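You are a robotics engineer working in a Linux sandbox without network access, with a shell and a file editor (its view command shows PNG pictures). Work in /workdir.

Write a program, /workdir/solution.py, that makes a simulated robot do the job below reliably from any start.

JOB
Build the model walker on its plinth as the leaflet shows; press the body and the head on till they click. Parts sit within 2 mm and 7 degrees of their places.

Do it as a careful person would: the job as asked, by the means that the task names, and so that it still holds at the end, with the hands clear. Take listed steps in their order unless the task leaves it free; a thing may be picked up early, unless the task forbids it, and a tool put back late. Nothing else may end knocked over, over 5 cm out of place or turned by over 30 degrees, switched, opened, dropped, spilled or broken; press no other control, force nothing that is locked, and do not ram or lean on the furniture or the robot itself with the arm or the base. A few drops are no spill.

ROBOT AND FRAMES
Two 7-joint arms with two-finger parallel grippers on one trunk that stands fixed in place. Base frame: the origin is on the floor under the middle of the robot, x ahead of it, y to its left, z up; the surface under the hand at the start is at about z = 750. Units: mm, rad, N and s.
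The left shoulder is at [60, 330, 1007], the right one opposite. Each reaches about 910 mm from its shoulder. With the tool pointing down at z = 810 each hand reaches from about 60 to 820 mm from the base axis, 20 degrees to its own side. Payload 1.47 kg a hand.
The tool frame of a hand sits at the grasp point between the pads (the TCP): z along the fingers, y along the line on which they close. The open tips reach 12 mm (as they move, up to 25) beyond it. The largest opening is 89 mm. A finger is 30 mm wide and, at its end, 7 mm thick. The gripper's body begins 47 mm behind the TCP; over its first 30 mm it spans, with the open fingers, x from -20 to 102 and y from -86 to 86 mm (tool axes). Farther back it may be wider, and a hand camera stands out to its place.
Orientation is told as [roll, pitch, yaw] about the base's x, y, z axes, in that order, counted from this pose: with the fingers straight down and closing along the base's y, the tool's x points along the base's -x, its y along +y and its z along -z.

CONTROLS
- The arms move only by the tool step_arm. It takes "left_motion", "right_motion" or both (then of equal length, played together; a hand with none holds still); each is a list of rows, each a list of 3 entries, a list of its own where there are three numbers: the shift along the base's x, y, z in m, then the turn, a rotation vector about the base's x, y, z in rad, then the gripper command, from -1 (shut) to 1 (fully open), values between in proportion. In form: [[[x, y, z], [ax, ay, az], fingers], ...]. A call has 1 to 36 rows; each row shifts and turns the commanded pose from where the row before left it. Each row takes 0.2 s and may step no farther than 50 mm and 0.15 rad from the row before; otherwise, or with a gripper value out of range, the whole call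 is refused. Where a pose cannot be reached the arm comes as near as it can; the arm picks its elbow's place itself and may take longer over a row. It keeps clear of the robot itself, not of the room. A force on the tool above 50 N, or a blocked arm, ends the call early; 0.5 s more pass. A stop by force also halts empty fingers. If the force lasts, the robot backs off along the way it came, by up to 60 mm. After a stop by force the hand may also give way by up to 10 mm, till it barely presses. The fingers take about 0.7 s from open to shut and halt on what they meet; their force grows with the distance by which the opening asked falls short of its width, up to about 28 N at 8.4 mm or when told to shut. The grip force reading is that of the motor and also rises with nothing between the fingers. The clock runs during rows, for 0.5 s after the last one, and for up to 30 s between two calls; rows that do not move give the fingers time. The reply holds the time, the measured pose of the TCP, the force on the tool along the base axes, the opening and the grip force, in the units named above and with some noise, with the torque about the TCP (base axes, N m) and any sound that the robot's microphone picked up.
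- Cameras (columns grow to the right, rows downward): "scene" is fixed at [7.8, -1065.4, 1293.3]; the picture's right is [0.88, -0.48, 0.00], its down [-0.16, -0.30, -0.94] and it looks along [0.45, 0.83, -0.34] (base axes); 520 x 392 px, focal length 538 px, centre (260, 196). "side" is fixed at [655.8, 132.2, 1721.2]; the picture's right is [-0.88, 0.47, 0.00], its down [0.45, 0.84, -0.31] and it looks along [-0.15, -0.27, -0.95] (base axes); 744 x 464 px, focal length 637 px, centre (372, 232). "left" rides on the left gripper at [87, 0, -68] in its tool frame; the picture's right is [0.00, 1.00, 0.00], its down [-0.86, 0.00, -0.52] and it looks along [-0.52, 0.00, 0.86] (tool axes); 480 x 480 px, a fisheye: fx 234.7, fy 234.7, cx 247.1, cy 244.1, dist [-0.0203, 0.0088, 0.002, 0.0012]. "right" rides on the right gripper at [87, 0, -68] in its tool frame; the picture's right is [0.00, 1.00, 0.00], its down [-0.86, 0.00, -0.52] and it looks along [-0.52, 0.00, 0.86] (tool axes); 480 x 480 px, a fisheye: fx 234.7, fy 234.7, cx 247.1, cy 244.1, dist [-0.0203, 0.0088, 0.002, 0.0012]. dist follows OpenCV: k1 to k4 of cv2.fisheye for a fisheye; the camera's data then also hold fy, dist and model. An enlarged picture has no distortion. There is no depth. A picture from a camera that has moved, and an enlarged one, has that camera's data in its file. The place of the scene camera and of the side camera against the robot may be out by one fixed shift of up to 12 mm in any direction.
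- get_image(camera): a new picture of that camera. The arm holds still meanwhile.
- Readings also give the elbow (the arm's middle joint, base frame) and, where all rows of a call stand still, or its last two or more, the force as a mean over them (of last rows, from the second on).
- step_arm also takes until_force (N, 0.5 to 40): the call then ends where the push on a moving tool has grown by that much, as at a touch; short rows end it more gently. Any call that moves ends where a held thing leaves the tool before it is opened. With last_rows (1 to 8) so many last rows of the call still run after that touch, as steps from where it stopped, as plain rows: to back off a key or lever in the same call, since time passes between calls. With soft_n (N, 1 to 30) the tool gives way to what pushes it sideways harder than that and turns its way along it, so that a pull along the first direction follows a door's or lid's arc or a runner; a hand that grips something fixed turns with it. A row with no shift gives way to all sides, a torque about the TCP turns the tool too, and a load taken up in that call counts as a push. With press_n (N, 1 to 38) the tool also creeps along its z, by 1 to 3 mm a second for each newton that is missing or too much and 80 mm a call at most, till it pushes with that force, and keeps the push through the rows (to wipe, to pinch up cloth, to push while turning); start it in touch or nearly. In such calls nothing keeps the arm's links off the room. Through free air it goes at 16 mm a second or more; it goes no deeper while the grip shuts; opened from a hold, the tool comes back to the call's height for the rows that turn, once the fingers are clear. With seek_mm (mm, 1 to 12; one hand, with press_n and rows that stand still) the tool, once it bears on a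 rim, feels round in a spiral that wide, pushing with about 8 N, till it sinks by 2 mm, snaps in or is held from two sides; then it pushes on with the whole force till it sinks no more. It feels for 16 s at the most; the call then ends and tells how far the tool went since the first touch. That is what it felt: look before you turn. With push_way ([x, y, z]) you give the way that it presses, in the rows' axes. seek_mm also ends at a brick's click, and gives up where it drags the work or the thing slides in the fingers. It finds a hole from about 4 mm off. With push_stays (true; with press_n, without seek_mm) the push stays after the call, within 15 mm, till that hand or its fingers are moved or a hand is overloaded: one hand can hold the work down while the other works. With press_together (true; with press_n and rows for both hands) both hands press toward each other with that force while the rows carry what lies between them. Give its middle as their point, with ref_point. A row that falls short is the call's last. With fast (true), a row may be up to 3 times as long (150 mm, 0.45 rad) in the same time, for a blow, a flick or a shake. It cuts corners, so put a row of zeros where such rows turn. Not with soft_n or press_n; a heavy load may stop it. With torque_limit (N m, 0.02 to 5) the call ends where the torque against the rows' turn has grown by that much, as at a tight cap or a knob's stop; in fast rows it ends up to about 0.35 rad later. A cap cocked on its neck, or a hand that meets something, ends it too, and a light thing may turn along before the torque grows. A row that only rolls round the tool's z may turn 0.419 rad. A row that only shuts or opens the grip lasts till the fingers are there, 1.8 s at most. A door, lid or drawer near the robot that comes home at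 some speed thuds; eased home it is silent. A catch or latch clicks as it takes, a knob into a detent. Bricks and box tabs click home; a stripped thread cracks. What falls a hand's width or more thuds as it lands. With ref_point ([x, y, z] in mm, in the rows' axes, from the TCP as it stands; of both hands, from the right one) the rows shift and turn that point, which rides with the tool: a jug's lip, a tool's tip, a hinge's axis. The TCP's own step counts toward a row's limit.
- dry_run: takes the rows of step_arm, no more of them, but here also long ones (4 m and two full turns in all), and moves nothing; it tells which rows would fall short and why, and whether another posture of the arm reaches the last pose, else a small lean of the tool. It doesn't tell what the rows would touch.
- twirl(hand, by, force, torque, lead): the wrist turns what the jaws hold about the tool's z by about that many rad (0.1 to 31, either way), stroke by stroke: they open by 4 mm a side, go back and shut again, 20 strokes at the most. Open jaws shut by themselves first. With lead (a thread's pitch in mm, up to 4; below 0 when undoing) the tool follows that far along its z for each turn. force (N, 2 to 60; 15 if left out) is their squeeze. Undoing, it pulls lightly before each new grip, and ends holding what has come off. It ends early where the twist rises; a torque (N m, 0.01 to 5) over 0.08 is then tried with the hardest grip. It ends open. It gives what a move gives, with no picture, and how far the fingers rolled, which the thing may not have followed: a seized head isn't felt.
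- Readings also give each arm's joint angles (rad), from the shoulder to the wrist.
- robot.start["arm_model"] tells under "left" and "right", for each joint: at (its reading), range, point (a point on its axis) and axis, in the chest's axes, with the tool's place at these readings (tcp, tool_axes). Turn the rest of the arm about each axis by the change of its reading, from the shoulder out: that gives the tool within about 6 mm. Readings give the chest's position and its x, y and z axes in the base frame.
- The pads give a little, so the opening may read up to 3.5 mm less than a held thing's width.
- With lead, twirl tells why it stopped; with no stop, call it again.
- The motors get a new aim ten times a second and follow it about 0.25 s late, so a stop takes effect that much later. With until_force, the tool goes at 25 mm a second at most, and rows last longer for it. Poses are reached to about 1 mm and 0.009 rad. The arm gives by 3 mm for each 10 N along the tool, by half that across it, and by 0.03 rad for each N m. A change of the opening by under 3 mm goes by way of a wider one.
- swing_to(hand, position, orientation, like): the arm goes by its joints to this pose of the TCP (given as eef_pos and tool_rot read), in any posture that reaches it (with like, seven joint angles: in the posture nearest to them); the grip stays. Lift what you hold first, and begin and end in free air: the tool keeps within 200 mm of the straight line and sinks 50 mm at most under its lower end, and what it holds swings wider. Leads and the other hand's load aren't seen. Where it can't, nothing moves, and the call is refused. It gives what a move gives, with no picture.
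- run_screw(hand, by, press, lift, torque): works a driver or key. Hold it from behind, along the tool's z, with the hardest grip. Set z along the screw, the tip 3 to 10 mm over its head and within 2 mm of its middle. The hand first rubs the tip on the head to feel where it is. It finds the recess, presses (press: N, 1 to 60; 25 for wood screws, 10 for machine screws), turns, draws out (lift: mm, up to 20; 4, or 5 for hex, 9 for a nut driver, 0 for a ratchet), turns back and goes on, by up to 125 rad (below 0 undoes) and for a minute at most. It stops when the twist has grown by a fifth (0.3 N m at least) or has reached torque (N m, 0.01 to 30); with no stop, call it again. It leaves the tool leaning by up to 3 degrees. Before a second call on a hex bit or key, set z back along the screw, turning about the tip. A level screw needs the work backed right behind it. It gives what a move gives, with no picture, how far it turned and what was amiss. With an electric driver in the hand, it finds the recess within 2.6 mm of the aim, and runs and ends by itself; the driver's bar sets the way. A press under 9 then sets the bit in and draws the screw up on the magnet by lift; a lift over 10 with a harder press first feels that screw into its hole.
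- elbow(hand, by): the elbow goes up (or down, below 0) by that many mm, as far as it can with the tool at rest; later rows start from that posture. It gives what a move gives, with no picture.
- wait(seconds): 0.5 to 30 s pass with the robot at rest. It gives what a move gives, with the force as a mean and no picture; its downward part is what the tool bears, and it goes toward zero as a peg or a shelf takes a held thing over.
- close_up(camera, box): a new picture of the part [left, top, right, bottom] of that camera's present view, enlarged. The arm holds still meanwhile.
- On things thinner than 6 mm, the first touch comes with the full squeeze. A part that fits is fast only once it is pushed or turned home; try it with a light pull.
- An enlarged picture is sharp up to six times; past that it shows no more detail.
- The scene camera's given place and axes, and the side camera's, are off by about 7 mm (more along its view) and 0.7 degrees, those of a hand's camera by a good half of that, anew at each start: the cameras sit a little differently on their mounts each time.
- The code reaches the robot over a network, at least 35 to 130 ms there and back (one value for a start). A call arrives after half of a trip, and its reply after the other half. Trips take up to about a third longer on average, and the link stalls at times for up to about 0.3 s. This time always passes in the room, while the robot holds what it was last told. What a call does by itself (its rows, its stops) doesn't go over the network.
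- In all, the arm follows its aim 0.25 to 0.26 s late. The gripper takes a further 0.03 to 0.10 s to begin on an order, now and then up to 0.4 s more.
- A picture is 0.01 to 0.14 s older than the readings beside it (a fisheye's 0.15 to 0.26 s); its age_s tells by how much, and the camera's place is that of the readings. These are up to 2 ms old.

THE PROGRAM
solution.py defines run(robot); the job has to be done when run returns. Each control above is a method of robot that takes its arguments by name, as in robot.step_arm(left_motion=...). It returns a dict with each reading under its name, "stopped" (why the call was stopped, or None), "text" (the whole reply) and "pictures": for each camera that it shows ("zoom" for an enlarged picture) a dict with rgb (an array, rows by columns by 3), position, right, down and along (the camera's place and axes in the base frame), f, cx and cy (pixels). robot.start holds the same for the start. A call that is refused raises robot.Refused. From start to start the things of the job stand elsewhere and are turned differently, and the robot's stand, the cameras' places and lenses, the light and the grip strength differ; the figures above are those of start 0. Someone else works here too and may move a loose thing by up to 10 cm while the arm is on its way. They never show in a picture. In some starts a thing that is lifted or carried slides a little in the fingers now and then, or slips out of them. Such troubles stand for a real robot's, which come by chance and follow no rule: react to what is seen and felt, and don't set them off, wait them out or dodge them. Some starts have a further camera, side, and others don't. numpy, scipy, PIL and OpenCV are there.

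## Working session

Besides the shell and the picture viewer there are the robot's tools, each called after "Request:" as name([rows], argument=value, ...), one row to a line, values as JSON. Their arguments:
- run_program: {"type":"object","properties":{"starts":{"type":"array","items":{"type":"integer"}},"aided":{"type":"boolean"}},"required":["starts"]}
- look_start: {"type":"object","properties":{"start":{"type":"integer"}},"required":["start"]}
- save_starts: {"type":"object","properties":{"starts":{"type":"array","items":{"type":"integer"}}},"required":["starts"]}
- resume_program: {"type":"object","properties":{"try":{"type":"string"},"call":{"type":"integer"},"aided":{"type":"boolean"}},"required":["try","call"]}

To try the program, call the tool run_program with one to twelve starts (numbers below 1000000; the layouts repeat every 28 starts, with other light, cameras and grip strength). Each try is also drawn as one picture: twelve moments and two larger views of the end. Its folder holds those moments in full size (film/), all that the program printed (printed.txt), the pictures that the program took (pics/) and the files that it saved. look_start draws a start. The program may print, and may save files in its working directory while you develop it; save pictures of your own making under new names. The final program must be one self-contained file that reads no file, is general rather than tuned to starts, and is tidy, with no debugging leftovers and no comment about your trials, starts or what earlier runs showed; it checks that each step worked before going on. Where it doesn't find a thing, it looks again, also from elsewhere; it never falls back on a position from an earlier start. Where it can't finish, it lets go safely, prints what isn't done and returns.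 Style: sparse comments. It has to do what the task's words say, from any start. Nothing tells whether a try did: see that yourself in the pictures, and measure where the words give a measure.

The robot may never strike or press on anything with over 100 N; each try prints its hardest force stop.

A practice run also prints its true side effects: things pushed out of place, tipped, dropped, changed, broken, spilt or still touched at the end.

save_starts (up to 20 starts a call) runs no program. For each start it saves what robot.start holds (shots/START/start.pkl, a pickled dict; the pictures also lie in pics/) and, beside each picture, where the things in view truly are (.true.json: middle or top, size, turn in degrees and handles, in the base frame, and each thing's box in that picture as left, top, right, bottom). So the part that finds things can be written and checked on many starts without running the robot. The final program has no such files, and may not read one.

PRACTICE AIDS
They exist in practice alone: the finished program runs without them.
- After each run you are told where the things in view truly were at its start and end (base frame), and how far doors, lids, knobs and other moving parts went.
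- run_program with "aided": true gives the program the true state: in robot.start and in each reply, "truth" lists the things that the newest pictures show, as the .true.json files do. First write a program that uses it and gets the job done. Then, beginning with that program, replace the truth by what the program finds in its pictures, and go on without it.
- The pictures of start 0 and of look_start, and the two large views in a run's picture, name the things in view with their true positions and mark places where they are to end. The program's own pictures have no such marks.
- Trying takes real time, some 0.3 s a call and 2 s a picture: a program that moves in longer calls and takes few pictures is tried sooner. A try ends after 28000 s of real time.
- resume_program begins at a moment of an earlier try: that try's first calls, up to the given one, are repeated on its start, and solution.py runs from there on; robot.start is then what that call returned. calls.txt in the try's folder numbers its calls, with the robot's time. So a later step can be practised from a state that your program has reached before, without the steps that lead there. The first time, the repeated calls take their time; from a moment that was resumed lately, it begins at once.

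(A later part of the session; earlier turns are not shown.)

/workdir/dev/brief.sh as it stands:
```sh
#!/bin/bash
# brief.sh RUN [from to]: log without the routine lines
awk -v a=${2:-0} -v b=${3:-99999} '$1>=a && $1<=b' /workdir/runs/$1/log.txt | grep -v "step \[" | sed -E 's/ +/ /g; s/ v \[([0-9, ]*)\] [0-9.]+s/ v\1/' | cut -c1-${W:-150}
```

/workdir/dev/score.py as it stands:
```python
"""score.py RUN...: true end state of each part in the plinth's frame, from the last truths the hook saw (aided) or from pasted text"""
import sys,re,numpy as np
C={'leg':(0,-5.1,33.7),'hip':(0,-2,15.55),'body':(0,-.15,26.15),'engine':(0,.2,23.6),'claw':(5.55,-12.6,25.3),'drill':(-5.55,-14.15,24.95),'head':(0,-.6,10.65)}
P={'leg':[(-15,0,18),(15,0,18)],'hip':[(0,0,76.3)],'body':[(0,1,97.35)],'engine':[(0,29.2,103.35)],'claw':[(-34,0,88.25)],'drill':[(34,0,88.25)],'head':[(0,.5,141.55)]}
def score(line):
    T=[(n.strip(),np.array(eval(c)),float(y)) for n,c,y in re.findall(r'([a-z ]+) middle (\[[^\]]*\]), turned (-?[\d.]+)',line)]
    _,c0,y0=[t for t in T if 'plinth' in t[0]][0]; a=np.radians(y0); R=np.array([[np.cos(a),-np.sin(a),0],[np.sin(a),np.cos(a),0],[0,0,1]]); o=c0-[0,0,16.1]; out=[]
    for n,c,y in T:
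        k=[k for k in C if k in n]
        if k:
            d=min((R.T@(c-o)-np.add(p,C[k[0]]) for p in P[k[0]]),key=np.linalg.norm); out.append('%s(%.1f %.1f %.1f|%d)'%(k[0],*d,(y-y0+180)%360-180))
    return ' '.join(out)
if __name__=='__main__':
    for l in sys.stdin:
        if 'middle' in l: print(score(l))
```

Request:
run_program(starts=[111,117,90,91,92,94], aided=false)

```text
start 111: the program ran to its end; ended at 854 s after 600 calls; force stops 0; side effects: none; picture: runs/047_start111/film.png
truly, at the start (base frame, mm): display plinth middle [527.0, 19.0, 774.0], turned -94.0 degrees; walker leg middle [648.0, -61.0, 792.0], turned -169.0 degrees; walker leg middle [634.0, -132.0, 792.0], turned 23.0 degrees; walker hip block middle [593.0, -214.0, 774.0], turned 134.0 degrees; engine pack middle [596.0, 265.0, 779.0], turned -78.0 degrees; claw arm middle [487.0, -98.0, 774.0], turned 72.0 degrees; drill arm middle [647.0, -305.0, 775.0], turned 97.0 degrees; walker body middle [746.0, 213.0, 785.0], turned 44.0 degrees; walker head middle [726.0, -62.0, 769.0], turned -117.0 degrees; cream project board middle [663.0, 9.0, 754.0], turned -91.0 degrees
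truly, at the end (base frame, mm): display plinth middle [454.0, 21.0, 766.0], turned -94.0 degrees; walker leg middle [448.0, 7.0, 801.0], turned -94.0 degrees; walker leg middle [450.0, 37.0, 801.0], turned -94.0 degrees; walker hip block middle [452.0, 21.0, 841.0], turned -94.0 degrees; engine pack middle [483.0, 19.0, 876.0], turned -94.0 degrees; claw arm middle [444.0, 50.0, 862.0], turned -94.0 degrees; drill arm middle [439.0, -7.0, 862.0], turned -94.0 degrees; walker body middle [455.0, 21.0, 873.0], turned -94.0 degrees; walker head middle [455.0, 21.0, 902.0], turned -94.0 degrees
Taking stock, as the claw is not seen on the model.
Taking stock, as the claw has left the fingers.
The walker is built.

start 117: the program ran to its end; ended at 623 s after 420 calls; force stops 0; side effects: none; picture: runs/047_start117/film.png
truly, at the start (base frame, mm): display plinth middle [678.0, -55.0, 775.0], turned 36.0 degrees; walker leg middle [620.0, 271.0, 792.0], turned -139.0 degrees; walker leg middle [769.0, 210.0, 792.0], turned 92.0 degrees; walker hip block middle [519.0, 139.0, 771.0], turned -172.0 degrees; engine pack middle [494.0, 82.0, 773.0], turned 70.0 degrees; claw arm middle [771.0, -153.0, 784.0], turned 96.0 degrees; drill arm middle [617.0, -220.0, 775.0], turned 121.0 degrees; walker body middle [714.0, 298.0, 782.0], turned -17.0 degrees; walker head middle [688.0, 225.0, 769.0], turned -101.0 degrees; cream project board middle [664.0, 39.0, 754.0], turned -90.0 degrees
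truly, at the end (base frame, mm): display plinth middle [585.0, -4.0, 775.0], turned 36.0 degrees; walker leg middle [576.0, -18.0, 810.0], turned 36.0 degrees; walker leg middle [600.0, 0.0, 810.0], turned 36.0 degrees; walker hip block middle [586.0, -6.0, 850.0], turned 37.0 degrees; engine pack middle [568.0, 19.0, 885.0], turned 37.0 degrees; claw arm middle [569.0, -33.0, 871.0], turned 37.0 degrees; drill arm middle [617.0, 2.0, 871.0], turned 37.0 degrees; walker body middle [585.0, -4.0, 882.0], turned 37.0 degrees; walker head middle [585.0, -4.0, 911.0], turned 37.0 degrees
The walker is built.

start 90: the program ran to its end; ended at 799 s after 572 calls; force stops 0; side effects: none; picture: runs/047_start90/film.png
truly, at the start (base frame, mm): display plinth middle [501.0, -91.0, 775.0], turned -92.0 degrees; walker leg middle [595.0, 56.0, 792.0], turned 6.0 degrees; walker leg middle [420.0, -328.0, 783.0], turned 52.0 degrees; walker hip block middle [672.0, -158.0, 774.0], turned 120.0 degrees; engine pack middle [630.0, 4.0, 782.0], turned -1.0 degrees; claw arm middle [690.0, 65.0, 784.0], turned -46.0 degrees; drill arm middle [580.0, -259.0, 784.0], turned -119.0 degrees; walker body middle [673.0, -83.0, 785.0], turned 106.0 degrees; walker head middle [583.0, -354.0, 769.0], turned -90.0 degrees; cream project board middle [588.0, -119.0, 754.0], turned -92.0 degrees
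truly, at the end (base frame, mm): display plinth middle [501.0, -91.0, 775.0], turned -92.0 degrees; walker leg middle [497.0, -75.0, 810.0], turned -92.0 degrees; walker leg middle [496.0, -105.0, 810.0], turned -92.0 degrees; walker hip block middle [499.0, -90.0, 850.0], turned -92.0 degrees; engine pack middle [530.0, -91.0, 885.0], turned -92.0 degrees; claw arm middle [490.0, -60.0, 871.0], turned -92.0 degrees; drill arm middle [487.0, -119.0, 871.0], turned -92.0 degrees; walker body middle [502.0, -90.0, 882.0], turned -92.0 degrees; walker head middle [502.0, -90.0, 911.0], turned -92.0 degrees
Taking stock, as the claw is not to be seen.
The walker is built.

start 91: the program ran to its end; ended at 914 s after 645 calls; force stops 0; side effects: none; picture: runs/047_start91/film.png
truly, at the start (base frame, mm): display plinth middle [663.0, -45.0, 775.0], turned 154.0 degrees; walker leg middle [667.0, 80.0, 792.0], turned -90.0 degrees; walker leg middle [549.0, -300.0, 792.0], turned 89.0 degrees; walker hip block middle [650.0, -366.0, 774.0], turned 90.0 degrees; engine pack middle [701.0, -204.0, 782.0], turned -15.0 degrees; claw arm middle [511.0, -29.0, 784.0], turned 44.0 degrees; drill arm middle [430.0, -390.0, 775.0], turned 57.0 degrees; walker body middle [499.0, -203.0, 785.0], turned -7.0 degrees; walker head middle [645.0, -244.0, 769.0], turned -4.0 degrees; cream project board middle [620.0, -151.0, 754.0], turned -92.0 degrees
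truly, at the end (base frame, mm): display plinth middle [375.0, 229.0, 766.0], turned 154.0 degrees; walker leg middle [391.0, 227.0, 801.0], turned 154.0 degrees; walker leg middle [364.0, 241.0, 801.0], turned 154.0 degrees; walker hip block middle [376.0, 231.0, 841.0], turned 154.0 degrees; engine pack middle [363.0, 203.0, 876.0], turned 154.0 degrees; claw arm middle [407.0, 228.0, 862.0], turned 154.0 degrees; drill arm middle [355.0, 255.0, 862.0], turned 154.0 degrees; walker body middle [375.0, 229.0, 873.0], turned 154.0 degrees; walker head middle [375.0, 229.0, 902.0], turned 154.0 degrees
Taking stock, as the plinth is not seen in the fingers.
Taking stock, as the leg has left the fingers.
Taking stock, as the fingers did not close on the hip as planned.
Taking stock, as the head has left the fingers.
The walker is built.

start 92: the program ran to its end; ended at 641 s after 421 calls; force stops 0; side effects: none; picture: runs/047_start92/film.png
truly, at the start (base frame, mm): display plinth middle [441.0, 10.0, 771.0], turned 84.0 degrees; walker leg middle [519.0, 197.0, 792.0], turned -16.0 degrees; walker leg middle [562.0, -10.0, 792.0], turned 168.0 degrees; walker hip block middle [496.0, -157.0, 774.0], turned 1.0 degrees; engine pack middle [569.0, 263.0, 773.0], turned -58.0 degrees; claw arm middle [386.0, 146.0, 775.0], turned 169.0 degrees; drill arm middle [641.0, -288.0, 775.0], turned 166.0 degrees; walker body middle [618.0, 156.0, 785.0], turned 89.0 degrees; walker head middle [464.0, 215.0, 765.0], turned -89.0 degrees; cream project board middle [607.0, -19.0, 754.0], turned -90.0 degrees
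truly, at the end (base frame, mm): display plinth middle [392.0, 10.0, 766.0], turned 84.0 degrees; walker leg middle [398.0, 24.0, 801.0], turned 84.0 degrees; walker leg middle [395.0, -6.0, 801.0], turned 84.0 degrees; walker hip block middle [394.0, 10.0, 841.0], turned 84.0 degrees; engine pack middle [363.0, 13.0, 876.0], turned 84.0 degrees; claw arm middle [401.0, -21.0, 862.0], turned 84.0 degrees; drill arm middle [408.0, 38.0, 862.0], turned 84.0 degrees; walker body middle [391.0, 10.0, 873.0], turned 84.0 degrees; walker head middle [391.0, 10.0, 902.0], turned 84.0 degrees
The walker is built.

start 94: the program ran to its end; ended at 968 s after 641 calls; force stops 0; side effects: none; picture: runs/047_start94/film.png
truly, at the start (base frame, mm): display plinth middle [597.0, 142.0, 775.0], turned 64.0 degrees; walker leg middle [531.0, -245.0, 792.0], turned -54.0 degrees; walker leg middle [635.0, -223.0, 792.0], turned 77.0 degrees; walker hip block middle [647.0, -117.0, 774.0], turned 46.0 degrees; engine pack middle [486.0, 66.0, 773.0], turned 18.0 degrees; claw arm middle [744.0, -162.0, 784.0], turned 57.0 degrees; drill arm middle [544.0, -125.0, 784.0], turned 38.0 degrees; walker body middle [674.0, -336.0, 785.0], turned 28.0 degrees; walker head middle [614.0, -14.0, 769.0], turned -61.0 degrees; cream project board middle [655.0, -100.0, 754.0], turned -90.0 degrees
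truly, at the end (base frame, mm): display plinth middle [428.0, 165.0, 766.0], turned 64.0 degrees; walker leg middle [426.0, 149.0, 801.0], turned 64.0 degrees; walker leg middle [439.0, 176.0, 801.0], turned 64.0 degrees; walker hip block middle [430.0, 164.0, 841.0], turned 63.0 degrees; engine pack middle [402.0, 179.0, 876.0], turned 63.0 degrees; claw arm middle [426.0, 133.0, 862.0], turned 63.0 degrees; drill arm middle [453.0, 185.0, 862.0], turned 63.0 degrees; walker body middle [427.0, 165.0, 873.0], turned 63.0 degrees; walker head middle [428.0, 165.0, 902.0], turned 62.0 degrees
Taking stock, as the fingers did not close on the leg as planned.
Taking stock, as the drill is not to be seen.
Taking stock, as the drill is not seen in the fingers.
Taking stock, as the drill is not seen in the fingers.
The walker is built.
```

```bash
cd /workdir && python dev/score.py <<'E'
display plinth middle [454.0, 21.0, 766.0], turned -94.0 degrees; walker leg middle [448.0, 7.0, 801.0], turned -94.0 degrees; walker leg middle [450.0, 37.0, 801.0], turned -94.0 degrees; walker hip block middle [452.0, 21.0, 841.0], turned -94.0 degrees; engine pack middle [483.0, 19.0, 876.0], turned -94.0 degrees; claw arm middle [444.0, 50.0, 862.0], turned -94.0 degrees; drill arm middle [439.0, -7.0, 862.0], turned -94.0 degrees; walker body middle [455.0, 21.0, 873.0], turned -94.0 degrees; walker head middle [455.0, 21.0, 902.0], turned -94.0 degrees
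display plinth middle [585.0, -4.0, 775.0], turned 36.0 degrees; walker leg middle [576.0, -18.0, 810.0], turned 36.0 degrees; walker leg middle [600.0, 0.0, 810.0], turned 36.0 degrees; walker hip block middle [586.0, -6.0, 850.0], turned 37.0 degrees; engine pack middle [568.0, 19.0, 885.0], turned 37.0 degrees; claw arm middle [569.0, -33.0, 871.0], turned 37.0 degrees; drill arm middle [617.0, 2.0, 871.0], turned 37.0 degrees; walker body middle [585.0, -4.0, 882.0], turned 37.0 degrees; walker head middle [585.0, -4.0, 911.0], turned 37.0 degrees
display plinth middle [501.0, -91.0, 775.0], turned -92.0 degrees; walker leg middle [497.0, -75.0, 810.0], turned -92.0 degrees; walker leg middle [496.0, -105.0, 810.0], turned -92.0 degrees; walker hip block middle [499.0, -90.0, 850.0], turned -92.0 degrees; engine pack middle [530.0, -91.0, 885.0], turned -92.0 degrees; claw arm middle [490.0, -60.0, 871.0], turned -92.0 degrees; drill arm middle [487.0, -119.0, 871.0], turned -92.0 degrees; walker body middle [502.0, -90.0, 882.0], turned -92.0 degrees; walker head middle [502.0, -90.0, 911.0], turned -92.0 degrees
display plinth middle [375.0, 229.0, 766.0], turned 154.0 degrees; walker leg middle [391.0, 227.0, 801.0], turned 154.0 degrees; walker leg middle [364.0, 241.0, 801.0], turned 154.0 degrees; walker hip block middle [376.0, 231.0, 841.0], turned 154.0 degrees; engine pack middle [363.0, 203.0, 876.0], turned 154.0 degrees; claw arm middle [407.0, 228.0, 862.0], turned 154.0 degrees; drill arm middle [355.0, 255.0, 862.0], turned 154.0 degrees; walker body middle [375.0, 229.0, 873.0], turned 154.0 degrees; walker head middle [375.0, 229.0, 902.0], turned 154.0 degrees
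display plinth middle [392.0, 10.0, 766.0], turned 84.0 degrees; walker leg middle [398.0, 24.0, 801.0], turned 84.0 degrees; walker leg middle [395.0, -6.0, 801.0], turned 84.0 degrees; walker hip block middle [394.0, 10.0, 841.0], turned 84.0 degrees; engine pack middle [363.0, 13.0, 876.0], turned 84.0 degrees; claw arm middle [401.0, -21.0, 862.0], turned 84.0 degrees; drill arm middle [408.0, 38.0, 862.0], turned 84.0 degrees; walker body middle [391.0, 10.0, 873.0], turned 84.0 degrees; walker head middle [391.0, 10.0, 902.0], turned 84.0 degrees
display plinth middle [428.0, 165.0, 766.0], turned 64.0 degrees; walker leg middle [426.0, 149.0, 801.0], turned 64.0 degrees; walker leg middle [439.0, 176.0, 801.0], turned 64.0 degrees; walker hip block middle [430.0, 164.0, 841.0], turned 63.0 degrees; engine pack middle [402.0, 179.0, 876.0], turned 63.0 degrees; claw arm middle [426.0, 133.0, 862.0], turned 63.0 degrees; drill arm middle [453.0, 185.0, 862.0], turned 63.0 degrees; walker body middle [427.0, 165.0, 873.0], turned 63.0 degrees; walker head middle [428.0, 165.0, 902.0], turned 62.0 degrees
E
for r in 111 117 90 91 92 94; do echo == $r; grep -E "nudge|=> .* sh |TROUBLE" runs/047_start$r/log.txt | sed -E 's/ +/ /g' | cut -c1-90 | tr '\n' '|' ; echo; done
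```

```text
leg(-0.6 0.1 -0.6|0) leg(-0.7 -0.0 -0.6|0) hip(0.1 0.0 -0.7|0) engine(-0.0 -0.3 -0.8|0) claw(0.2 0.6 -1.4|0) drill(0.5 1.1 -1.1|0) body(-0.1 0.1 -0.4|0) head(-0.1 1.1 -0.1|0)
leg(-0.5 -0.9 -0.6|0) leg(-0.5 -0.5 -0.6|0) hip(-0.4 -0.2 -0.7|1) engine(-0.2 -0.8 -0.8|1) claw(-1.5 -1.5 -1.4|1) drill(1.0 0.2 -1.1|1) body(0.0 -0.8 -0.4|1) head(0.0 0.1 -0.1|1)
leg(-0.9 0.5 -0.6|0) leg(-0.8 0.6 -0.6|0) hip(-0.9 -0.0 -0.7|0) engine(-1.0 -0.4 -0.8|0) claw(-2.1 0.5 -1.4|0) drill(0.0 1.1 -1.1|0) body(-1.0 0.1 -0.4|0) head(-1.0 1.1 -0.1|0)
leg(-0.3 -0.1 -0.6|0) leg(0.1 -0.9 -0.6|0) hip(-0.0 -0.2 -0.7|0) engine(-0.6 -0.8 -0.8|0) claw(-0.7 -0.5 -1.4|0) drill(0.9 -0.5 -1.1|0) body(0.0 -0.8 -0.4|0) head(0.0 0.1 -0.1|0)
leg(-0.4 0.6 -0.6|0) leg(-0.6 0.4 -0.6|0) hip(0.2 0.0 -0.7|0) engine(-0.0 -0.2 -0.8|0) claw(-1.4 0.4 -1.4|0) drill(1.1 1.2 -1.1|0) body(-0.1 0.1 -0.4|0) head(-0.1 1.1 -0.1|0)
leg(-0.3 -0.1 -0.6|0) leg(-0.3 0.0 -0.6|0) hip(-0.0 -0.2 -0.7|-1) engine(1.2 0.1 -0.8|-1) claw(-1.2 0.4 -1.4|-1) drill(0.5 0.4 -1.1|-1) body(-0.4 0.0 -0.4|-1) head(0.0 0.1 -0.1|-2)
== 111
 413 c278 TROUBLE the claw is not seen on the model| 486 c319 TROUBLE the swing was stopped: stopped (right hand): the held thing left the too| 486 c319 TROUBLE the claw has left the fingers| 572 c379 => [-1.6 -0.1 -1.2] 4.3 deg sh 2.7| 611 c410 => [1.2 0.3 -1.1] 3.7 deg sh 2.1| 611 c410 nudge (6, 7)| 654 c441 => [-1.1 0.4 -0.8] 2.6 deg sh 1.8| 654 c443 => [1.2 0.3 -0.9] 4.0 deg sh 2.2| 654 c443 nudge [7]| 680 c463 => [-1.2 0.4 -0.9] 2.8 deg sh 1.9| 680 c465 => [0.6 0.4 -0.8] 3.0 deg sh 1.3| 680 c465 nudge []| 680 c465 nudge []| 680 c465 nudge []| 680 c465 nudge []| 680 c465 nudge []| 680 c465 nudge []| 680 c465 nudge []| 735 c507 nudge [6, 7]| 780 c537 => [-1.4 0.4 -0.7] 2.9 deg sh 2.1| 780 c539 => [0.7 0.2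 -0.8] 3.0 deg sh 1.4| 780 c539 nudge [6]| 798 c555 => [-1.2 0.2 -0.5] 2.6 deg sh 1.9| 798 c557 => [1.3 0.2 -1.0] 4.4 deg sh 2.4| 798 c557 nudge [7]| 824 c576 => [-1.4 0.3 -0.9] 2.9 deg sh 2.1| 824 c578 => [0.7 0.3 -0.7] 3.0 deg sh 1.4| 824 c578 nudge [6]| 850 c597 => [-0.9 0.4 -0.3] 1.5 deg sh 0.6| 850 c599 => [0.9 0.3 -0.9] 3.4 deg sh 1.7| 850 c599 nudge []| 850 c599 nudge []| 850 c599 nudge []| 850 c599 nudge []|
== 117
 409 c270 => [-3.0 0.4 -1.0] 6.0 deg sh 4.3| 409 c270 nudge [6]| 430 c289 => [-1.2 0.0 -1.1] 3.0 deg sh 2.0| 478 c322 => [1.6 0.4 -1.6] 3.7 deg sh 2.5| 478 c322 nudge (6, 7)| 517 c349 => [-1.3 0.2 -0.8] 2.6 deg sh 1.9| 517 c351 => [0.9 0.4 -1.1] 2.8 deg sh 1.6| 517 c351 nudge []| 517 c351 nudge []| 517 c351 nudge []| 517 c351 nudge []| 517 c351 nudge []| 517 c351 nudge []| 517 c351 nudge []| 517 c351 nudge []| 576 c390 nudge [6, 7]| 617 c417 => [-1.3 0.1 -0.8] 2.8 deg sh 1.9| 617 c419 => [0.9 0.6 -0.8] 2.7 deg sh 1.5| 617 c419 nudge []| 617 c419 nudge []| 617 c419 nudge []| 617 c419 nudge []| 617 c419 nudge []| 617 c419 nudge []| 617 c419 nudge []|
== 90
 363 c234 => [-2.2 -0.0 -1.3] 4.9 deg sh 3.3| 407 c267 => [1.9 0.3 -1.3] 4.6 deg sh 3.1| 407 c267 nudge (6, 7)| 447 c298 => [-1.4 0.2 -1.1] 2.9 deg sh 2.0| 447 c300 => [0.6 0.1 -0.9] 2.8 deg sh 1.4| 447 c300 nudge []| 447 c300 nudge []| 447 c300 nudge []| 447 c300 nudge []| 447 c300 nudge []| 447 c300 nudge []| 447 c300 nudge []| 447 c300 nudge []| 482 c330 TROUBLE the claw is not to be seen| 563 c383 => [-2.2 0.1 -0.6] 4.0 deg sh 3.3| 601 c405 nudge [6, 7]| 643 c434 => [-1.7 0.3 -1.3] 3.4 deg sh 2.5| 643 c436 => [0.9 0.1 -0.9] 3.8 deg sh 1.9| 643 c436 nudge [6]| 663 c452 => [-1.0 0.0 -0.9] 2.2 deg sh 1.6| 663 c454 => [1.3 0.1 -1.2] 4.5 deg sh 2.5| 663 c454 nudge [7]| 682 c470 => [-1.5 0.1 -0.6] 2.9 deg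 sh 2.1| 682 c472 => [0.7 0.2 -0.8] 3.6 deg sh 1.7| 682 c472 nudge [6]| 703 c489 => [-1.2 0.3 -0.5] 2.2 deg sh 1.7| 703 c491 => [1.2 0.2 -0.9] 4.5 deg sh 2.4| 703 c491 nudge [7]| 721 c505 => [-1.8 0.2 -1.1] 3.4 deg sh 2.6| 721 c507 => [0.8 -0.1 -1.0] 3.7 deg sh 1.8| 721 c507 nudge [6]| 742 c524 => [-1.1 0.5 -0.6] 2.2 deg sh 1.7| 742 c526 => [1.3 -0.0 -1.1] 4.6 deg sh 2.5| 742 c526 nudge [7]| 761 c542 => [-1.5 0.5 -1.1] 3.2 deg sh 2.3| 761 c544 => [1.3 0.1 -1.3] 4.4 deg sh 2.4| 761 c544 nudge [6, 7]| 794 c569 => [-1.8 0.5 -0.9] 3.6 deg sh 2.7| 794 c571 => [0.7 0.2 -0.9] 3.5 deg sh 1.6|
== 91
 111 c57 TROUBLE the plinth is not seen in the fingers| 111 c58 TROUBLE the plinth is not seen in the fingers| 195 c115 TROUBLE the swing was stopped: stopped (right hand): the held thing left the too| 195 c115 TROUBLE the leg has left the fingers| 261 c162 TROUBLE the fingers did not close on the hip as planned| 438 c291 => [-3.0 0.3 -2.0] 6.0 deg sh 4.0| 438 c291 nudge [6]| 458 c307 => [-1.1 0.4 -0.4] 2.4 deg sh 1.7| 501 c339 => [1.3 -0.2 -1.0] 5.0 deg sh 3.0| 501 c339 nudge (6, 7)| 541 c367 => [-1.4 0.4 -0.8] 3.1 deg sh 2.2| 541 c369 => [0.9 -0.4 -0.7] 3.6 deg sh 1.8| 541 c369 nudge [6]| 564 c387 => [-1.1 0.3 -1.1] 2.7 deg sh 1.8| 564 c389 => [1.1 -0.0 -0.5] 4.1 deg sh 2.2| 564 c389 nudge [7]| 585 c405 => [-1.2 0.3 -1.0] 2.8 deg sh 1.9| 585 c407 => [1.3 -0.3 -0.8] 4.5 deg sh 2.4| 585 c407 nudge [7]| 608 c426 => [-1.4 0.3 -1.1] 3.2 deg sh 2.2| 608 c428 => [0.7 -0.4 -0.7] 3.3 deg sh 1.5| 608 c428 nudge [6]| 626 c442 => [-1.0 0.1 -1.0] 2.4 deg sh 1.6| 626 c444 => [0.8 -0.1 -0.6] 3.3 deg sh 1.7| 626 c444 nudge []| 626 c444 nudge []| 626 c444 nudge []| 626 c444 nudge []| 645 c454 TROUBLE the swing was stopped: stopped (right hand): the held thing left the too| 645 c454 TROUBLE the head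 has left the fingers| 765 c524 nudge [6, 7]| 804 c550 => [-1.6 0.4 -1.3] 3.9 deg sh 2.6| 804 c552 => [0.9 -0.4 -0.8] 3.5 deg sh 1.7| 804 c552 nudge [6]| 826 c570 => [-0.9 0.3 -1.4] 1.9 deg sh 1.2| 826 c572 => [1.1 -0.0 -0.7] 4.2 deg sh 2.3| 826 c572 nudge [7]| 848 c589 => [-1.7 0.3 -1.0] 3.9 deg sh 2.6| 848 c591 => [1.2 -0.5 -0.6] 4.5 deg sh 2.3| 848 c591 nudge [6, 7]| 888 c622 => [-1.0 0.5 -1.2] 2.5 deg sh 1.6| 888 c624 => [1.2 -0.4 -0.7] 4.4 deg sh 2.2| 888 c624 nudge [7]| 910 c642 => [-1.0 0.5 -1.3] 2.6 deg sh 1.7| 910 c644 => [0.8 -0.3 -0.8] 3.3 deg sh 1.6| 910 c644 nudge []| 910 c644 nudge []| 910 c644 nudge []|
== 92
 379 c249 => [-1.7 0.2 -1.0] 4.1 deg sh 2.8| 456 c300 => [1.4 -0.1 -1.3] 3.8 deg sh 2.4| 456 c300 nudge (6, 7)| 494 c330 => [-1.2 0.0 -0.4] 2.7 deg sh 1.9| 494 c332 => [0.7 0.2 -0.7] 2.8 deg sh 1.4| 494 c332 nudge []| 494 c332 nudge []| 494 c332 nudge []| 494 c332 nudge []| 494 c332 nudge []| 494 c332 nudge []| 494 c332 nudge []| 494 c332 nudge []| 558 c370 nudge [6]| 589 c389 => [-1.3 -0.0 -1.2] 1.6 deg sh 1.7| 589 c391 => [1.3 0.2 -0.9] 4.5 deg sh 2.5| 605 c399 nudge [7]| 637 c418 => [-1.1 0.0 -1.6] 2.7 deg sh 1.8| 637 c420 => [1.0 0.5 -1.2] 3.0 deg sh 1.7| 637 c420 nudge []| 637 c420 nudge []| 637 c420 nudge []| 637 c420 nudge []| 637 c420 nudge []| 637 c420 nudge []| 637 c420 nudge []|
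== 94
 201 c112 TROUBLE the fingers did not close on the leg as planned| 410 c269 => [-2.0 -0.1 -1.7] 4.3 deg sh 3.1| 454 c300 => [2.0 0.1 -1.4] 3.9 deg sh 2.9| 454 c300 nudge (6, 7)| 493 c330 => [-1.1 -0.0 -1.7] 2.8 deg sh 1.8| 493 c332 => [1.4 0.0 -1.3] 4.4 deg sh 2.4| 493 c332 nudge [7]| 514 c350 => [-1.6 -0.2 -1.2] 4.1 deg sh 2.7| 514 c352 => [0.9 -0.0 -1.0] 2.7 deg sh 1.5| 514 c352 nudge [6]| 535 c370 => [-0.8 -0.1 -1.5] 2.4 deg sh 1.5| 535 c372 => [1.2 -0.2 -1.1] 3.1 deg sh 1.9| 535 c372 nudge []| 535 c372 nudge []| 535 c372 nudge []| 535 c372 nudge []| 535 c372 nudge []| 535 c372 nudge []| 574 c401 TROUBLE the drill is not to be seen| 631 c428 TROUBLE swing_to was refused: it found no way there; nothing moved| 677 c456 TROUBLE the drill is not seen in the fingers| 749 c498 TROUBLE the drill is not seen in the fingers| 839 c553 => [2.1 0.0 -1.6] 4.4 deg sh 3.0| 839 c553 nudge (6, 7)| 880 c587 => [-1.1 -0.1 -1.3] 3.1 deg sh 1.9| 880 c589 => [0.8 0.1 -1.1] 2.9 deg sh 1.5| 880 c589 nudge []| 880 c589 nudge []| 880 c589 nudge []| 880 c589 nudge []| 880 c589 nudge []| 880 c589 nudge []| 880 c589 nudge []| 880 c589 nudge []| 925 c613 nudge [6, 7]| 963 c638 => [-1.2 0.1 -0.9] 2.7 deg sh 1.9| 963 c640 => [0.9 0.4 -1.1] 3.0 deg sh 1.6| 963 c640 nudge []| 963 c640 nudge []| 963 c640 nudge []| 963 c640 nudge []| 963 c640 nudge []| 963 c640 nudge []| 963 c640 nudge []|
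```

View /workdir/runs/047_start91/film.png

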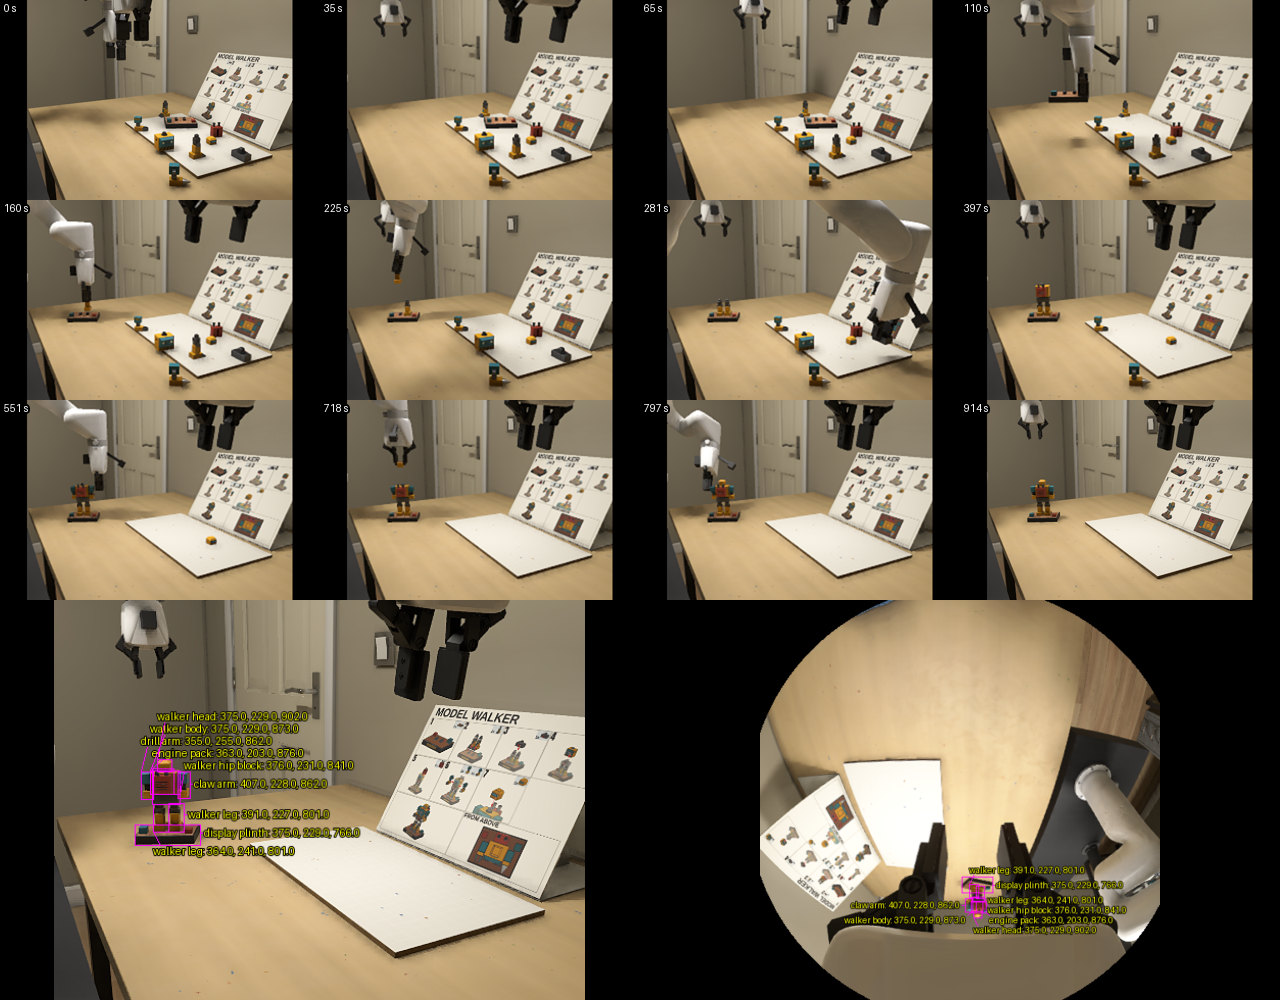

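```bash
cd /workdir && cat src/b_parts.py; W=170 dev/brief.sh 047_start91 95 150
```

```text
# ---------------------------------------------------------------- the parts
# Each part's origin is the middle of its underside; its front faces -y.

def socket(x, y, at=(0, 0, 0)):
    return PLAIN, box(x, y, (-.05, 1)) + at


def arm_solids(side):
    return [(TEAL, box(9, 12, (28.6, 50.6), 1.7)),
            (GREY, box(5.7, 5.8, (14, 30))),
            (YELLOW, box(9, (-20.1, 11), (0, 15.4), 1.4)),
            (GREY, peg(4, 4, 8.5, 20.1, 2, 1.5)[:, ::-1] * (side, 1, 1) + (0, 0, 39.6)),
            (PLAIN, box((-side * 9.3, -side * 8), 10.1, (40.7, 46.6)))]


SHAPES = dict(
    plinth=Shape([(GREY, box(58, 42, (0, 18), 1)),
                  (CLAY, box(55, 39, (17, 18.1))),
                  *[(GREY, peg(5, 8, 17.5, 28.1, 2, 1.5) + (x, 0, 0)) for x in (-15, 15)],
                  (TEAL, box((36, 52), (14, 30), (17, 32.2), .9)),
                  (RED, box((-52, -38), (18, 32), (17, 28.2), .9)),
                  (PLAIN, box(28, (-42.3, -41), (4.1, 14.5)))], 2.5),
    leg=Shape([(YELLOW, box(11.5, (-14, 16), (0, 13.8))),
               (GREY, np.vstack([box(11.5, (-14, -14), (0, 13.5)), box(11.5, (-26.2, -26.2), (0, 4))])),
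               (YELLOW, box(8.5, (-10, 9), (13, 36.1), 1.3)),
               (TEAL, box(5.4, (-10.7, -9), (18.3, 33.9))),
               (GREY, rod(0, (0, -1.1, 39), 6.45, (-10, 10))),
               (GREY, box(7, 8.1, (42.2, 58.3), .9)),
               (GREY, peg(4.5, 4.5, 58, 67.4, 2, 1.5)),
               socket(5.2, 8.2)]),
    hip=Shape([(GREY, box(24.5, 13, (0, 17.9))),
               (GREY, rod(2, (0, 0, 0), 12.1, (17.5, 21.05))),
               (GREY, peg(6, 6, 20.5, 31.1, 2, 1.5)),
               (RED, np.vstack([box(8, (-17, -12.5), (10, 17)), box(3.7, (-17, -12.5), (.1, .1))])),
               socket(4.7, 4.7, (-15, 0, 0)), socket(4.7, 4.7, (15, 0, 0))]),
    body=Shape([(YELLOW, box(25, 17, (0, 42))),
                (GREY, rod(2, (0, -1, 0), 9, (41.5, 44.2))),
                (GREY, peg(4.5, 4.5, 44, 52.3, 2, 1.5) + (0, -1, 0)),
                (TEAL, np.vstack([box(23.1, (-17, -17), (10, 41.2)), box(18.1, (-24.1, -24.1), (18, 35.2))])),
                (GREY, np.vstack([box(7, (20.8, 23.8), (8, 31.2)), box(5, (21.6, 23), (34.2, 34.2))])),
                (GREY, box(1.8, (16.5, 21.3), (8, 34.2))),
                (PLAIN, box(25.05, (-5.2, 3.2), (26.3, 34.7))),
                (PLAIN, box(22, (-17.3, -16), (2.5, 8.1))),
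                socket(6.1, 6.1, (0, -1, 0))]),
    engine=Shape([(RED, box(17, 10.5, (0, 34.1))),
                  *[(GREY, rod(2, (x, 2.5, 0), r, span)) for x in (-9, 9)
                    for r, span in ((3.9, (33.5, 44.7)), (4.76, (44.7, 47.2)))],
                  (PLAIN, box(3.3, (-10.55, -7.7), (-.05, 28.5))),
                  (PLAIN, box(7.35, (-7.7, -4.1), (-.05, 1))),
                  *[(GREY, box(12, (9.5, 10.9), (z - 1.3, z + 1.3))) for z in (8.3, 13.3, 18.3, 23.3)]]),
    claw=Shape(arm_solids(1) + [
        (GREY, np.vstack([box((3 * s, 9 * s), (-19.5, -29.2), (1.3, 13.4)),
                          box((3 * s, 3.1 * s), (-37.2, -37.2), (1.3, 13.4))])) for s in (-1, 1)]),
    drill=Shape(arm_solids(-1) + [
        (STEEL, np.vstack([disc(1, (0, -20.1, 7.4), 8.1), disc(1, (0, -40.3, 7.4), .4)]))]),
    head=Shape([(YELLOW, box(11.8, 11.3, (0, 16.2))),
                (YELLOW, np.vstack([box(12, 11.5, (16.2, 16.2)), box(7.95, 7.95, (21.3, 21.3))])),
                (GREY, box(9.8, (-12.1, -10), (7.4, 13.6))),
                (TEAL, box(8.4, (-12.7, -10), (8.9, 12.4))),
                socket(4.6, 4.6, (0, -.5, 0))], 1),
    board=Shape([(WHITE, box(240, 130, (0, 9)))], 8),
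    leaflet=Shape([(WHITE, np.vstack([box(210, (0, 2), (0, 0)), box(210, (134, 136), (265, 265))]))], 8),
    stand=Shape([(WHITE, np.vstack([box(212, (-5, 193), (0, 0)), box(212, (129, 140), (267, 267))]))], 5))

# The leaflet's steps: a part's place on the plinth, its way in and how long that is, where it
# waits before it lines up, and the numbers of the parts that carry it (the plinth is 0).
Step = collections.namedtuple('Step', 'kind place way travel aside parents clicks')
STEPS = [Step('plinth', (0, 0, 0), -Z, 0, 0, (), False),
         Step('leg', (-15, 0, 18), -Z, 10, 0, (0,), False),
         Step('leg', (15, 0, 18), -Z, 10, 2 * X, (0,), False),
         Step('hip', (0, 0, 76.3), -Z, 9, 0, (1, 2), False),
         Step('body', (0, 1, 97.35), -Z, 10, 0, (3,), True),
         Step('engine', (0, 29.2, 103.35), -Z, 28, 3 * Y, (4,), False),
         Step('claw', (-34, 0, 88.25), X, 11, -2 * X, (4,), False),
         Step('drill', (34, 0, 88.25), -X, 11, 2 * X, (4,), False),
         Step('head', (0, .5, 141.55), -Z, 8, 0, (4,), True)]

PARTS = dict.fromkeys(step.kind for step in STEPS[1:])
ARMS = (6, 7)
 100 c50 #12 track plinth [663 -44 775] ag 86/91 moved 1.1/0.1 v32
 106 c53 => True op 13.9
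 108 c54 set_down [416 -100 750] tilt 0 slant 0
 111 c57 #13 track plinth [416 -83 821] ag -62/3 DOUBT moved 17.6/3.5 v33
 111 c57 #14 track plinth [417 -82 822] ag -60/10 DOUBT moved 18.8/9.0 v33
 111 c57 #15 recog plinth [404 -62 817] ag 51/32 DOUBT riv [] v33
 111 c57 TROUBLE the plinth is not seen in the fingers
 111 c57 put_away 
 111 c58 #16 track plinth [416 -83 821] ag -61/4 DOUBT moved 17.5/3.5 v34
 111 c58 #17 track plinth [417 -82 822] ag -60/9 DOUBT moved 19.0/9.1 v34
 111 c58 #18 recog plinth [392 -73 824] ag 43/33 DOUBT riv [17] v34
 111 c58 TROUBLE the plinth is not seen in the fingers
 128 c66 survey 
 133 c73 review 
 133 c73 #19 track plinth [406 200 756] ag -40/9 DOUBT moved 16.1/6.8 v37, 38
 133 c73 => False 
 133 c75 #20 recog plinth [374 230 766] ag 82/84 riv [] v39, 40
 133 c75 review 
 133 c75 #21 track plinth [374 230 766] ag 82/84 moved 0.0/0.0 v39, 40
 133 c75 => True 
 133 c75 => missing [] built [0]
 133 c75 attach 1 leg
 133 c75 grasp left leg w16.2 slant 0 tip [-0 -0 38] flaw 0.62
 147 c79 #22 track leg [665 78 790] ag 87/79 moved 4.0/0.1 v41
```

```bash
cd /workdir && cat src/i_plan.py; sed -n 1,5p runs/047_start90/calls.txt; sed -n 436,452p runs/047_start90/calls.txt | cut -c1-220
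```

```text
# ---------------------------------------------------------------- planning holds

PLAY = 10       # how much wider than a part the fingers open
HOVER = 70      # how far back the hand waits and looks
LIFT = (Z * 20, Z * 50)

Hold = collections.namedtuple('Hold', 'tool width flaw')
Plan = collections.namedtuple('Plan', 'cost hand hold goal final')


@functools.lru_cache(None)
def holds(kind):
    """Ways to hold a part between two facing sides, in families of one direction, each with its best first."""
    shape, families = SHAPES[kind], []
    points = shape.surface(1.3) - shape.mass_centre
    for axis, turn in itertools.product(range(3), np.arange(24) * math.pi / 12):
        R = rot(np.eye(3)[axis] * turn) @ np.roll(np.eye(3), axis - 1, 0)
        local, family = points @ R, []
        for across in range(-24, 25, 4):
            strip = local[np.abs(local[:, 0] - across) < 18]
            for depth in (8, 11, 14, 18, 23, 29) if len(strip) else ():
                tip = strip[:, 2].min() + depth
                under = strip[strip[:, 2] < tip + 2]
                low, high = under[:, 1].min(), under[:, 1].max()
                pad = under[(np.abs(under[:, 0] - across) < 15) & (under[:, 2] < tip)]
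                a, b = pad[pad[:, 1] < low + .9, ::2], pad[pad[:, 1] > high - .9, ::2]
                area, width = min(len(a), len(b)) * 1.3 ** 2, round(high - low, 1)
                if area < 20 or not 12 < width < WIDEST - PLAY or local[:, 2].min() < tip - 48:
                    continue
                first, last = np.maximum(a.min(0), b.min(0)), np.minimum(a.max(0), b.max(0))
                middle = (first + last) / 2
                if (last - first).min() > 3 and tip - first[1] > 4.5:
                    flaw = (25 / area + 3 / np.linalg.norm(last - first) + 2 / (tip - first[1])
                            + np.linalg.norm(middle) / 100 + abs(middle[0] - across) / 40)
                    family.append((flaw, shape.mass_centre + R @ (across, (low + high) / 2, tip - tip_reach(width)), width))
        family.sort(key=lambda f: f[0])
        families += [[Hold(pose(p, R * flip), width, flaw) for flaw, p, width in family]
                     for flip in ((1, 1, 1), (-1, -1, 1)) if family]
    return families


@functools.lru_cache(None)
def rests(kind):
    """Poses in which a part lies firmly on a level floor at the origin, upright first."""
    shape, found = SHAPES[kind], [np.eye(4)]
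    for plane in ConvexHull(shape.hull).equations if kind in PARTS else ():
        R = arc(plane[:3], -Z)
        T = pose(-plane[3] * Z - (R @ shape.mass_centre) * (1, 1, 0), R)
        points = apply(T, shape.hull)
        feet = points[points[:, 2] < .3, :2]
        if all(angle(T[2, :3], other[2, :3]) > .25 for other in found) and np.ptp(feet, axis=0).min() > 5:
            if ConvexHull(feet, qhull_options='QJ').equations[:, 2].max() < -.27 * apply(T, shape.mass_centre)[2]:
                found.append(T)
    return sorted(found, key=tilt)


def tipped(thing, share):
    """The pose in which a thing touches a level floor at the origin when turned some of the way to upright."""
    R = rot(share * rotvec(arc(thing.pose[:3, 2], Z))) @ thing.pose[:3, :3]
    return pose(-(R @ thing.shape.mass_centre) * (1, 1, 0) - Z * (thing.shape.hull @ R[2]).min(), R)


def backed(tool, by):
    return shifted(tool, -by * tool[:3, 2])


def slant(tool):
    return angle(tool[:3, 2], -Z)


class Site:
    """A pose at which a part is taken or left, and the way by which it comes or goes in the hand."""

    def __init__(self, room, thing, T, path=LIFT, steepest=1.15, weight=.8):
        self.room, self.thing, self.pose, self.path = room, thing, T, path
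        self.steepest, self.weight, self.known = steepest, weight, {}

    def strain(self, hold):
        lean = slant(self.pose @ hold.tool)
        failures = sum(gap(hold.tool, old.tool)[1] < .2 for old in self.thing.failed)
        return self.weight * lean ** 2 + .4 * failures if lean < self.steepest else np.inf

    def stances(self, hold):
        tool = self.pose @ hold.tool
        return [tool] + [shifted(tool, d) for d in self.path] + [backed(tool, d) for d in (18, 40, HOVER)]

    def reaches(self, hand, hold):
        tool, *others = self.stances(hold)
        joints = hand.solve(tool)
        return joints is not None and all(hand.solve(others[k], joints) is not None for k in (len(self.path) - 1, -1))

    def tightness(self, hold):
        if id(hold) not in self.known:
            boxes, least = hand_boxes(hold.width + PLAY, hold.width), 30
            for tool in self.stances(hold):
                if least > 1.8:
                    least = min(least, self.room.clearance(tool, boxes, self.thing))
            self.known[id(hold)] = max(0, 6 - least) * .1 if least > 1.8 else np.inf
        return self.known[id(hold)]


def best_hold(hands, sites, families, limit=np.inf):
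    """The cheapest hand and hold that serve all sites, as (cost, hand, hold); None if there is none within a limit."""
    best = None
    for strain, k in sorted((sum(site.strain(family[0]) for site in sites), k) for k, family in enumerate(families)):
        family = families[k]
        if strain + family[0].flaw >= limit:
            continue
        able = [hand for hand in hands if all(site.reaches(hand, family[0]) for site in sites)]
        for hold in family if able else ():
            cost = strain + hold.flaw
            for site in sites:
                cost += site.tightness(hold) if cost < limit else 0
            if cost < limit:
                able.sort(key=lambda hand: np.linalg.norm(sites[0].pose[:3, 3] - hand.shoulder))
                for hand in able:
                    if all(site.reaches(hand, hold) for site in sites):
                        limit, best = cost, (cost, hand, hold)
                        break
    return best


def free_places(room, hands, thing, wish, space, reach=680):
    """Level places that both hands reach, with space round them, near a wished one."""
    points = MAP[::3, ::3].reshape(-1, 3)
    span = np.max([np.linalg.norm((points - hand.shoulder)[:, :2], axis=1) for hand in hands], axis=0)
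    points, span = points[span < reach], span[span < reach]
    points[:, 2] = room.floor(points)
    radius = np.linalg.norm(thing.shape.hull[:, :2], axis=1).max() if thing.kind == 'plinth' else thing.shape.radius
    gaps, rim = room.elbow_room(points, thing) - radius, room.on_board(points)
    cost = np.linalg.norm((points - wish)[:, :2], axis=1) / 300 + np.maximum(0, span - 620) / 40 + np.maximum(0, 480 - points[:, 0]) / 130 + np.maximum(0, 1 - gaps / space) * 2
    cost[(gaps < 8) | (np.abs(rim) < radius + 4) & (rim < 45)] = np.inf
    places = []
    while len(places) < 3 and np.isfinite(cost.min()):
        places.append(points[cost.argmin()])
        cost[np.linalg.norm(points - places[-1], axis=1) < 70] = np.inf
    return places


def set_downs(room, thing, places, poses=None, count=24):
    """Sites at which a part could be set down, upright ones first, each with a small cost."""
    for rest in poses or rests(thing.kind):
        for rank, place in enumerate(places):
            for turn in sorted(wrap(np.arange(count) * 2 * math.pi / count), key=abs):
                yaw = heading(thing.pose @ inv(rest)) + turn
                yield Site(room, thing, pose(place, rot(Z * yaw)) @ rest), .1 * abs(turn) + .1 * rank


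def plan_via(hands, start, stops, leads_on, limit=np.inf):
    """The cheapest move, within a limit, to one of some stops from which the part can go on."""
    best = None
    able = {hand: [family for family in holds(start.thing.kind) if best_hold([hand], (start,), [family])] for hand in hands}
    for site, extra in stops:
        for hand in hands:
            found = best_hold([hand], (start, site), able[hand], limit - extra - .2)
            if found and leads_on(site):
                best = Plan(found[0] + extra, *found[1:], site.pose, False)
                limit = best.cost
    return best


def plan_move(room, hands, thing, target):
    """The next move that brings a part towards its target: straight there, else upright, else to where it can be stood up."""
    start, (upright, *lying) = Site(room, thing, thing.pose), rests(thing.kind)

    def finish(site, limit=1.8):
        found = best_hold(hands, (site, target), holds(thing.kind), limit)
        return found and Plan(*found, target.pose, True)

    def stand_up(site, limit=np.inf):
        plan = plan_via(hands, site, set_downs(room, thing, places, [upright]), finish, limit - 1.2)
        return plan and plan._replace(cost=plan.cost + 1.2)

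    direct = finish(start, np.inf)
    if direct and direct.cost < 1.8:
        return direct
    places = free_places(room, hands, thing, (thing.centre + target.pose[:3, 3]) / 2, 90)
    plan = stand_up(start, direct.cost if direct else np.inf) or direct
    if not plan:
        plan = plan_via(hands, start, set_downs(room, thing, places[:2], lying, 8), functools.cache(stand_up))
        return plan and plan._replace(cost=plan.cost + 5)
    return plan


def plan_aside(room, hands, thing, places):
    """A move that leaves a thing at one of some places: at rest, or else tipped so that it sinks to one."""
    start, best = Site(room, thing, thing.pose), None
    for poses in (rests(thing.kind), [tipped(thing, share) for share in (.8, .6)]):
        for site, extra in set_downs(room, thing, places, poses):
            extra = 4 * extra + tilt(site.pose)
            found = best_hold(hands, (start, site), holds(thing.kind), best.cost - extra if best else np.inf)
            if found:
                best = Plan(found[0] + extra, *found[1:], site.pose, False)
        if best:
            break
    return best


def plan_shove(room, hands, thing, length=45):
    """A stroke of the shut fingers that pushes a part towards the open: the hand, its first pose and its shift."""
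    cloud, middle = apply(thing.pose, thing.shape.cloud), apply(thing.pose, thing.shape.mass_centre)
    boxes, options = hand_boxes(0), []

    def leeway(points):
        return min(0, (points[:, 2] - room.floor(points)).min(),
                   *(t.shape.distance(apply(inv(t.pose), points)).min() for t in room.besides(thing)))

    for way in (rot(Z * a) @ X for a in np.arange(16) * math.pi / 8):
        if all(leeway(cloud + d * way) > leeway(cloud) - 1.5 for d in range(5, length + 1, 10)):
            end = middle + length * way
            span = min(np.linalg.norm((end - hand.shoulder)[:2]) for hand in hands)
            worth = min(90, room.elbow_room(end[None], thing)[0]) / 40 - max(0, abs(span - 460) - 130) / 40
            for lean, yaw, depth in itertools.product(unit(sphere(90)[:22] + .2 * Z), range(4), (8, 3, -2)):
                R = arc(Z, lean) @ rot(Z * (math.atan2(way[1], way[0]) + yaw * math.pi / 2)) @ DOWN
                cost = angle(lean, Z) ** 2 + .1 * (yaw % 2 == 0) - .02 * depth - worth
                options.append((cost, pose(middle - depth * Z - tip_reach(0) * R[:, 2], R), way))
    for _, tool, way in sorted(options, key=lambda option: option[0]):
        back = next((d for d in range(6, 70, 3) if box_distances(boxes, apply(inv(tool), cloud + d * way)).min() > 3), 0)
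        first = shifted(tool, -back * way)
        poses = [shifted(first, d * way) for d in np.linspace(0, length, 6)]
        poses += [backed(poses[-1], d) for d in (18, 40, HOVER)]
        if (back > 6 and all(room.clearance(T, boxes, thing) > 1.8 for T in poses)
                and all(room.clearance(backed(first, d), boxes) > 1.8 for d in (9, 18, 40, HOVER))):
            for hand in hands:
                joints = hand.solve(first)
                if joints is not None and all(hand.solve(T, joints) is not None for T in (backed(first, HOVER), poses[5], poses[-1])):
                    return hand, first, length * way
    return None


def plan_plinth(room, hands, plinth):
    """A move that leaves the plinth level and in reach of both hands; None if it already is."""
    middle = plinth.pose[:3, 3]
    rim = room.on_board(apply(plinth.pose, box(58, 42, 0)))
    firm = tilt(plinth.pose) < .03 and (room.on_board(middle) > 28 or rim.max() < 0)
    span = max(np.linalg.norm((middle - hand.shoulder)[:2]) for hand in hands)
    if firm and span < 650 and room.elbow_room(middle[None], plinth)[0] > 65:
        return None
    return plan_aside(room, hands, plinth, free_places(room, hands, plinth, middle, 30, 640))
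1 5.3 s swing_to
2 7.7 s swing_to
3 7.8 s get_image
4 7.9 s get_image
5 9.5 s close_up
436 644.0 s close_up
437 644.3 s close_up
438 645.7 s step_arm
439 647.3 s step_arm
440 650.6 s step_arm
441 652.2 s step_arm
442 653.2 s step_arm
443 654.2 s step_arm
444 655.2 s step_arm
445 656.2 s step_arm
446 657.2 s step_arm
447 658.4 s step_arm
448 660.0 s step_arm
449 661.6 s step_arm
450 662.6 s step_arm
451 662.7 s close_up
452 662.9 s close_up
```

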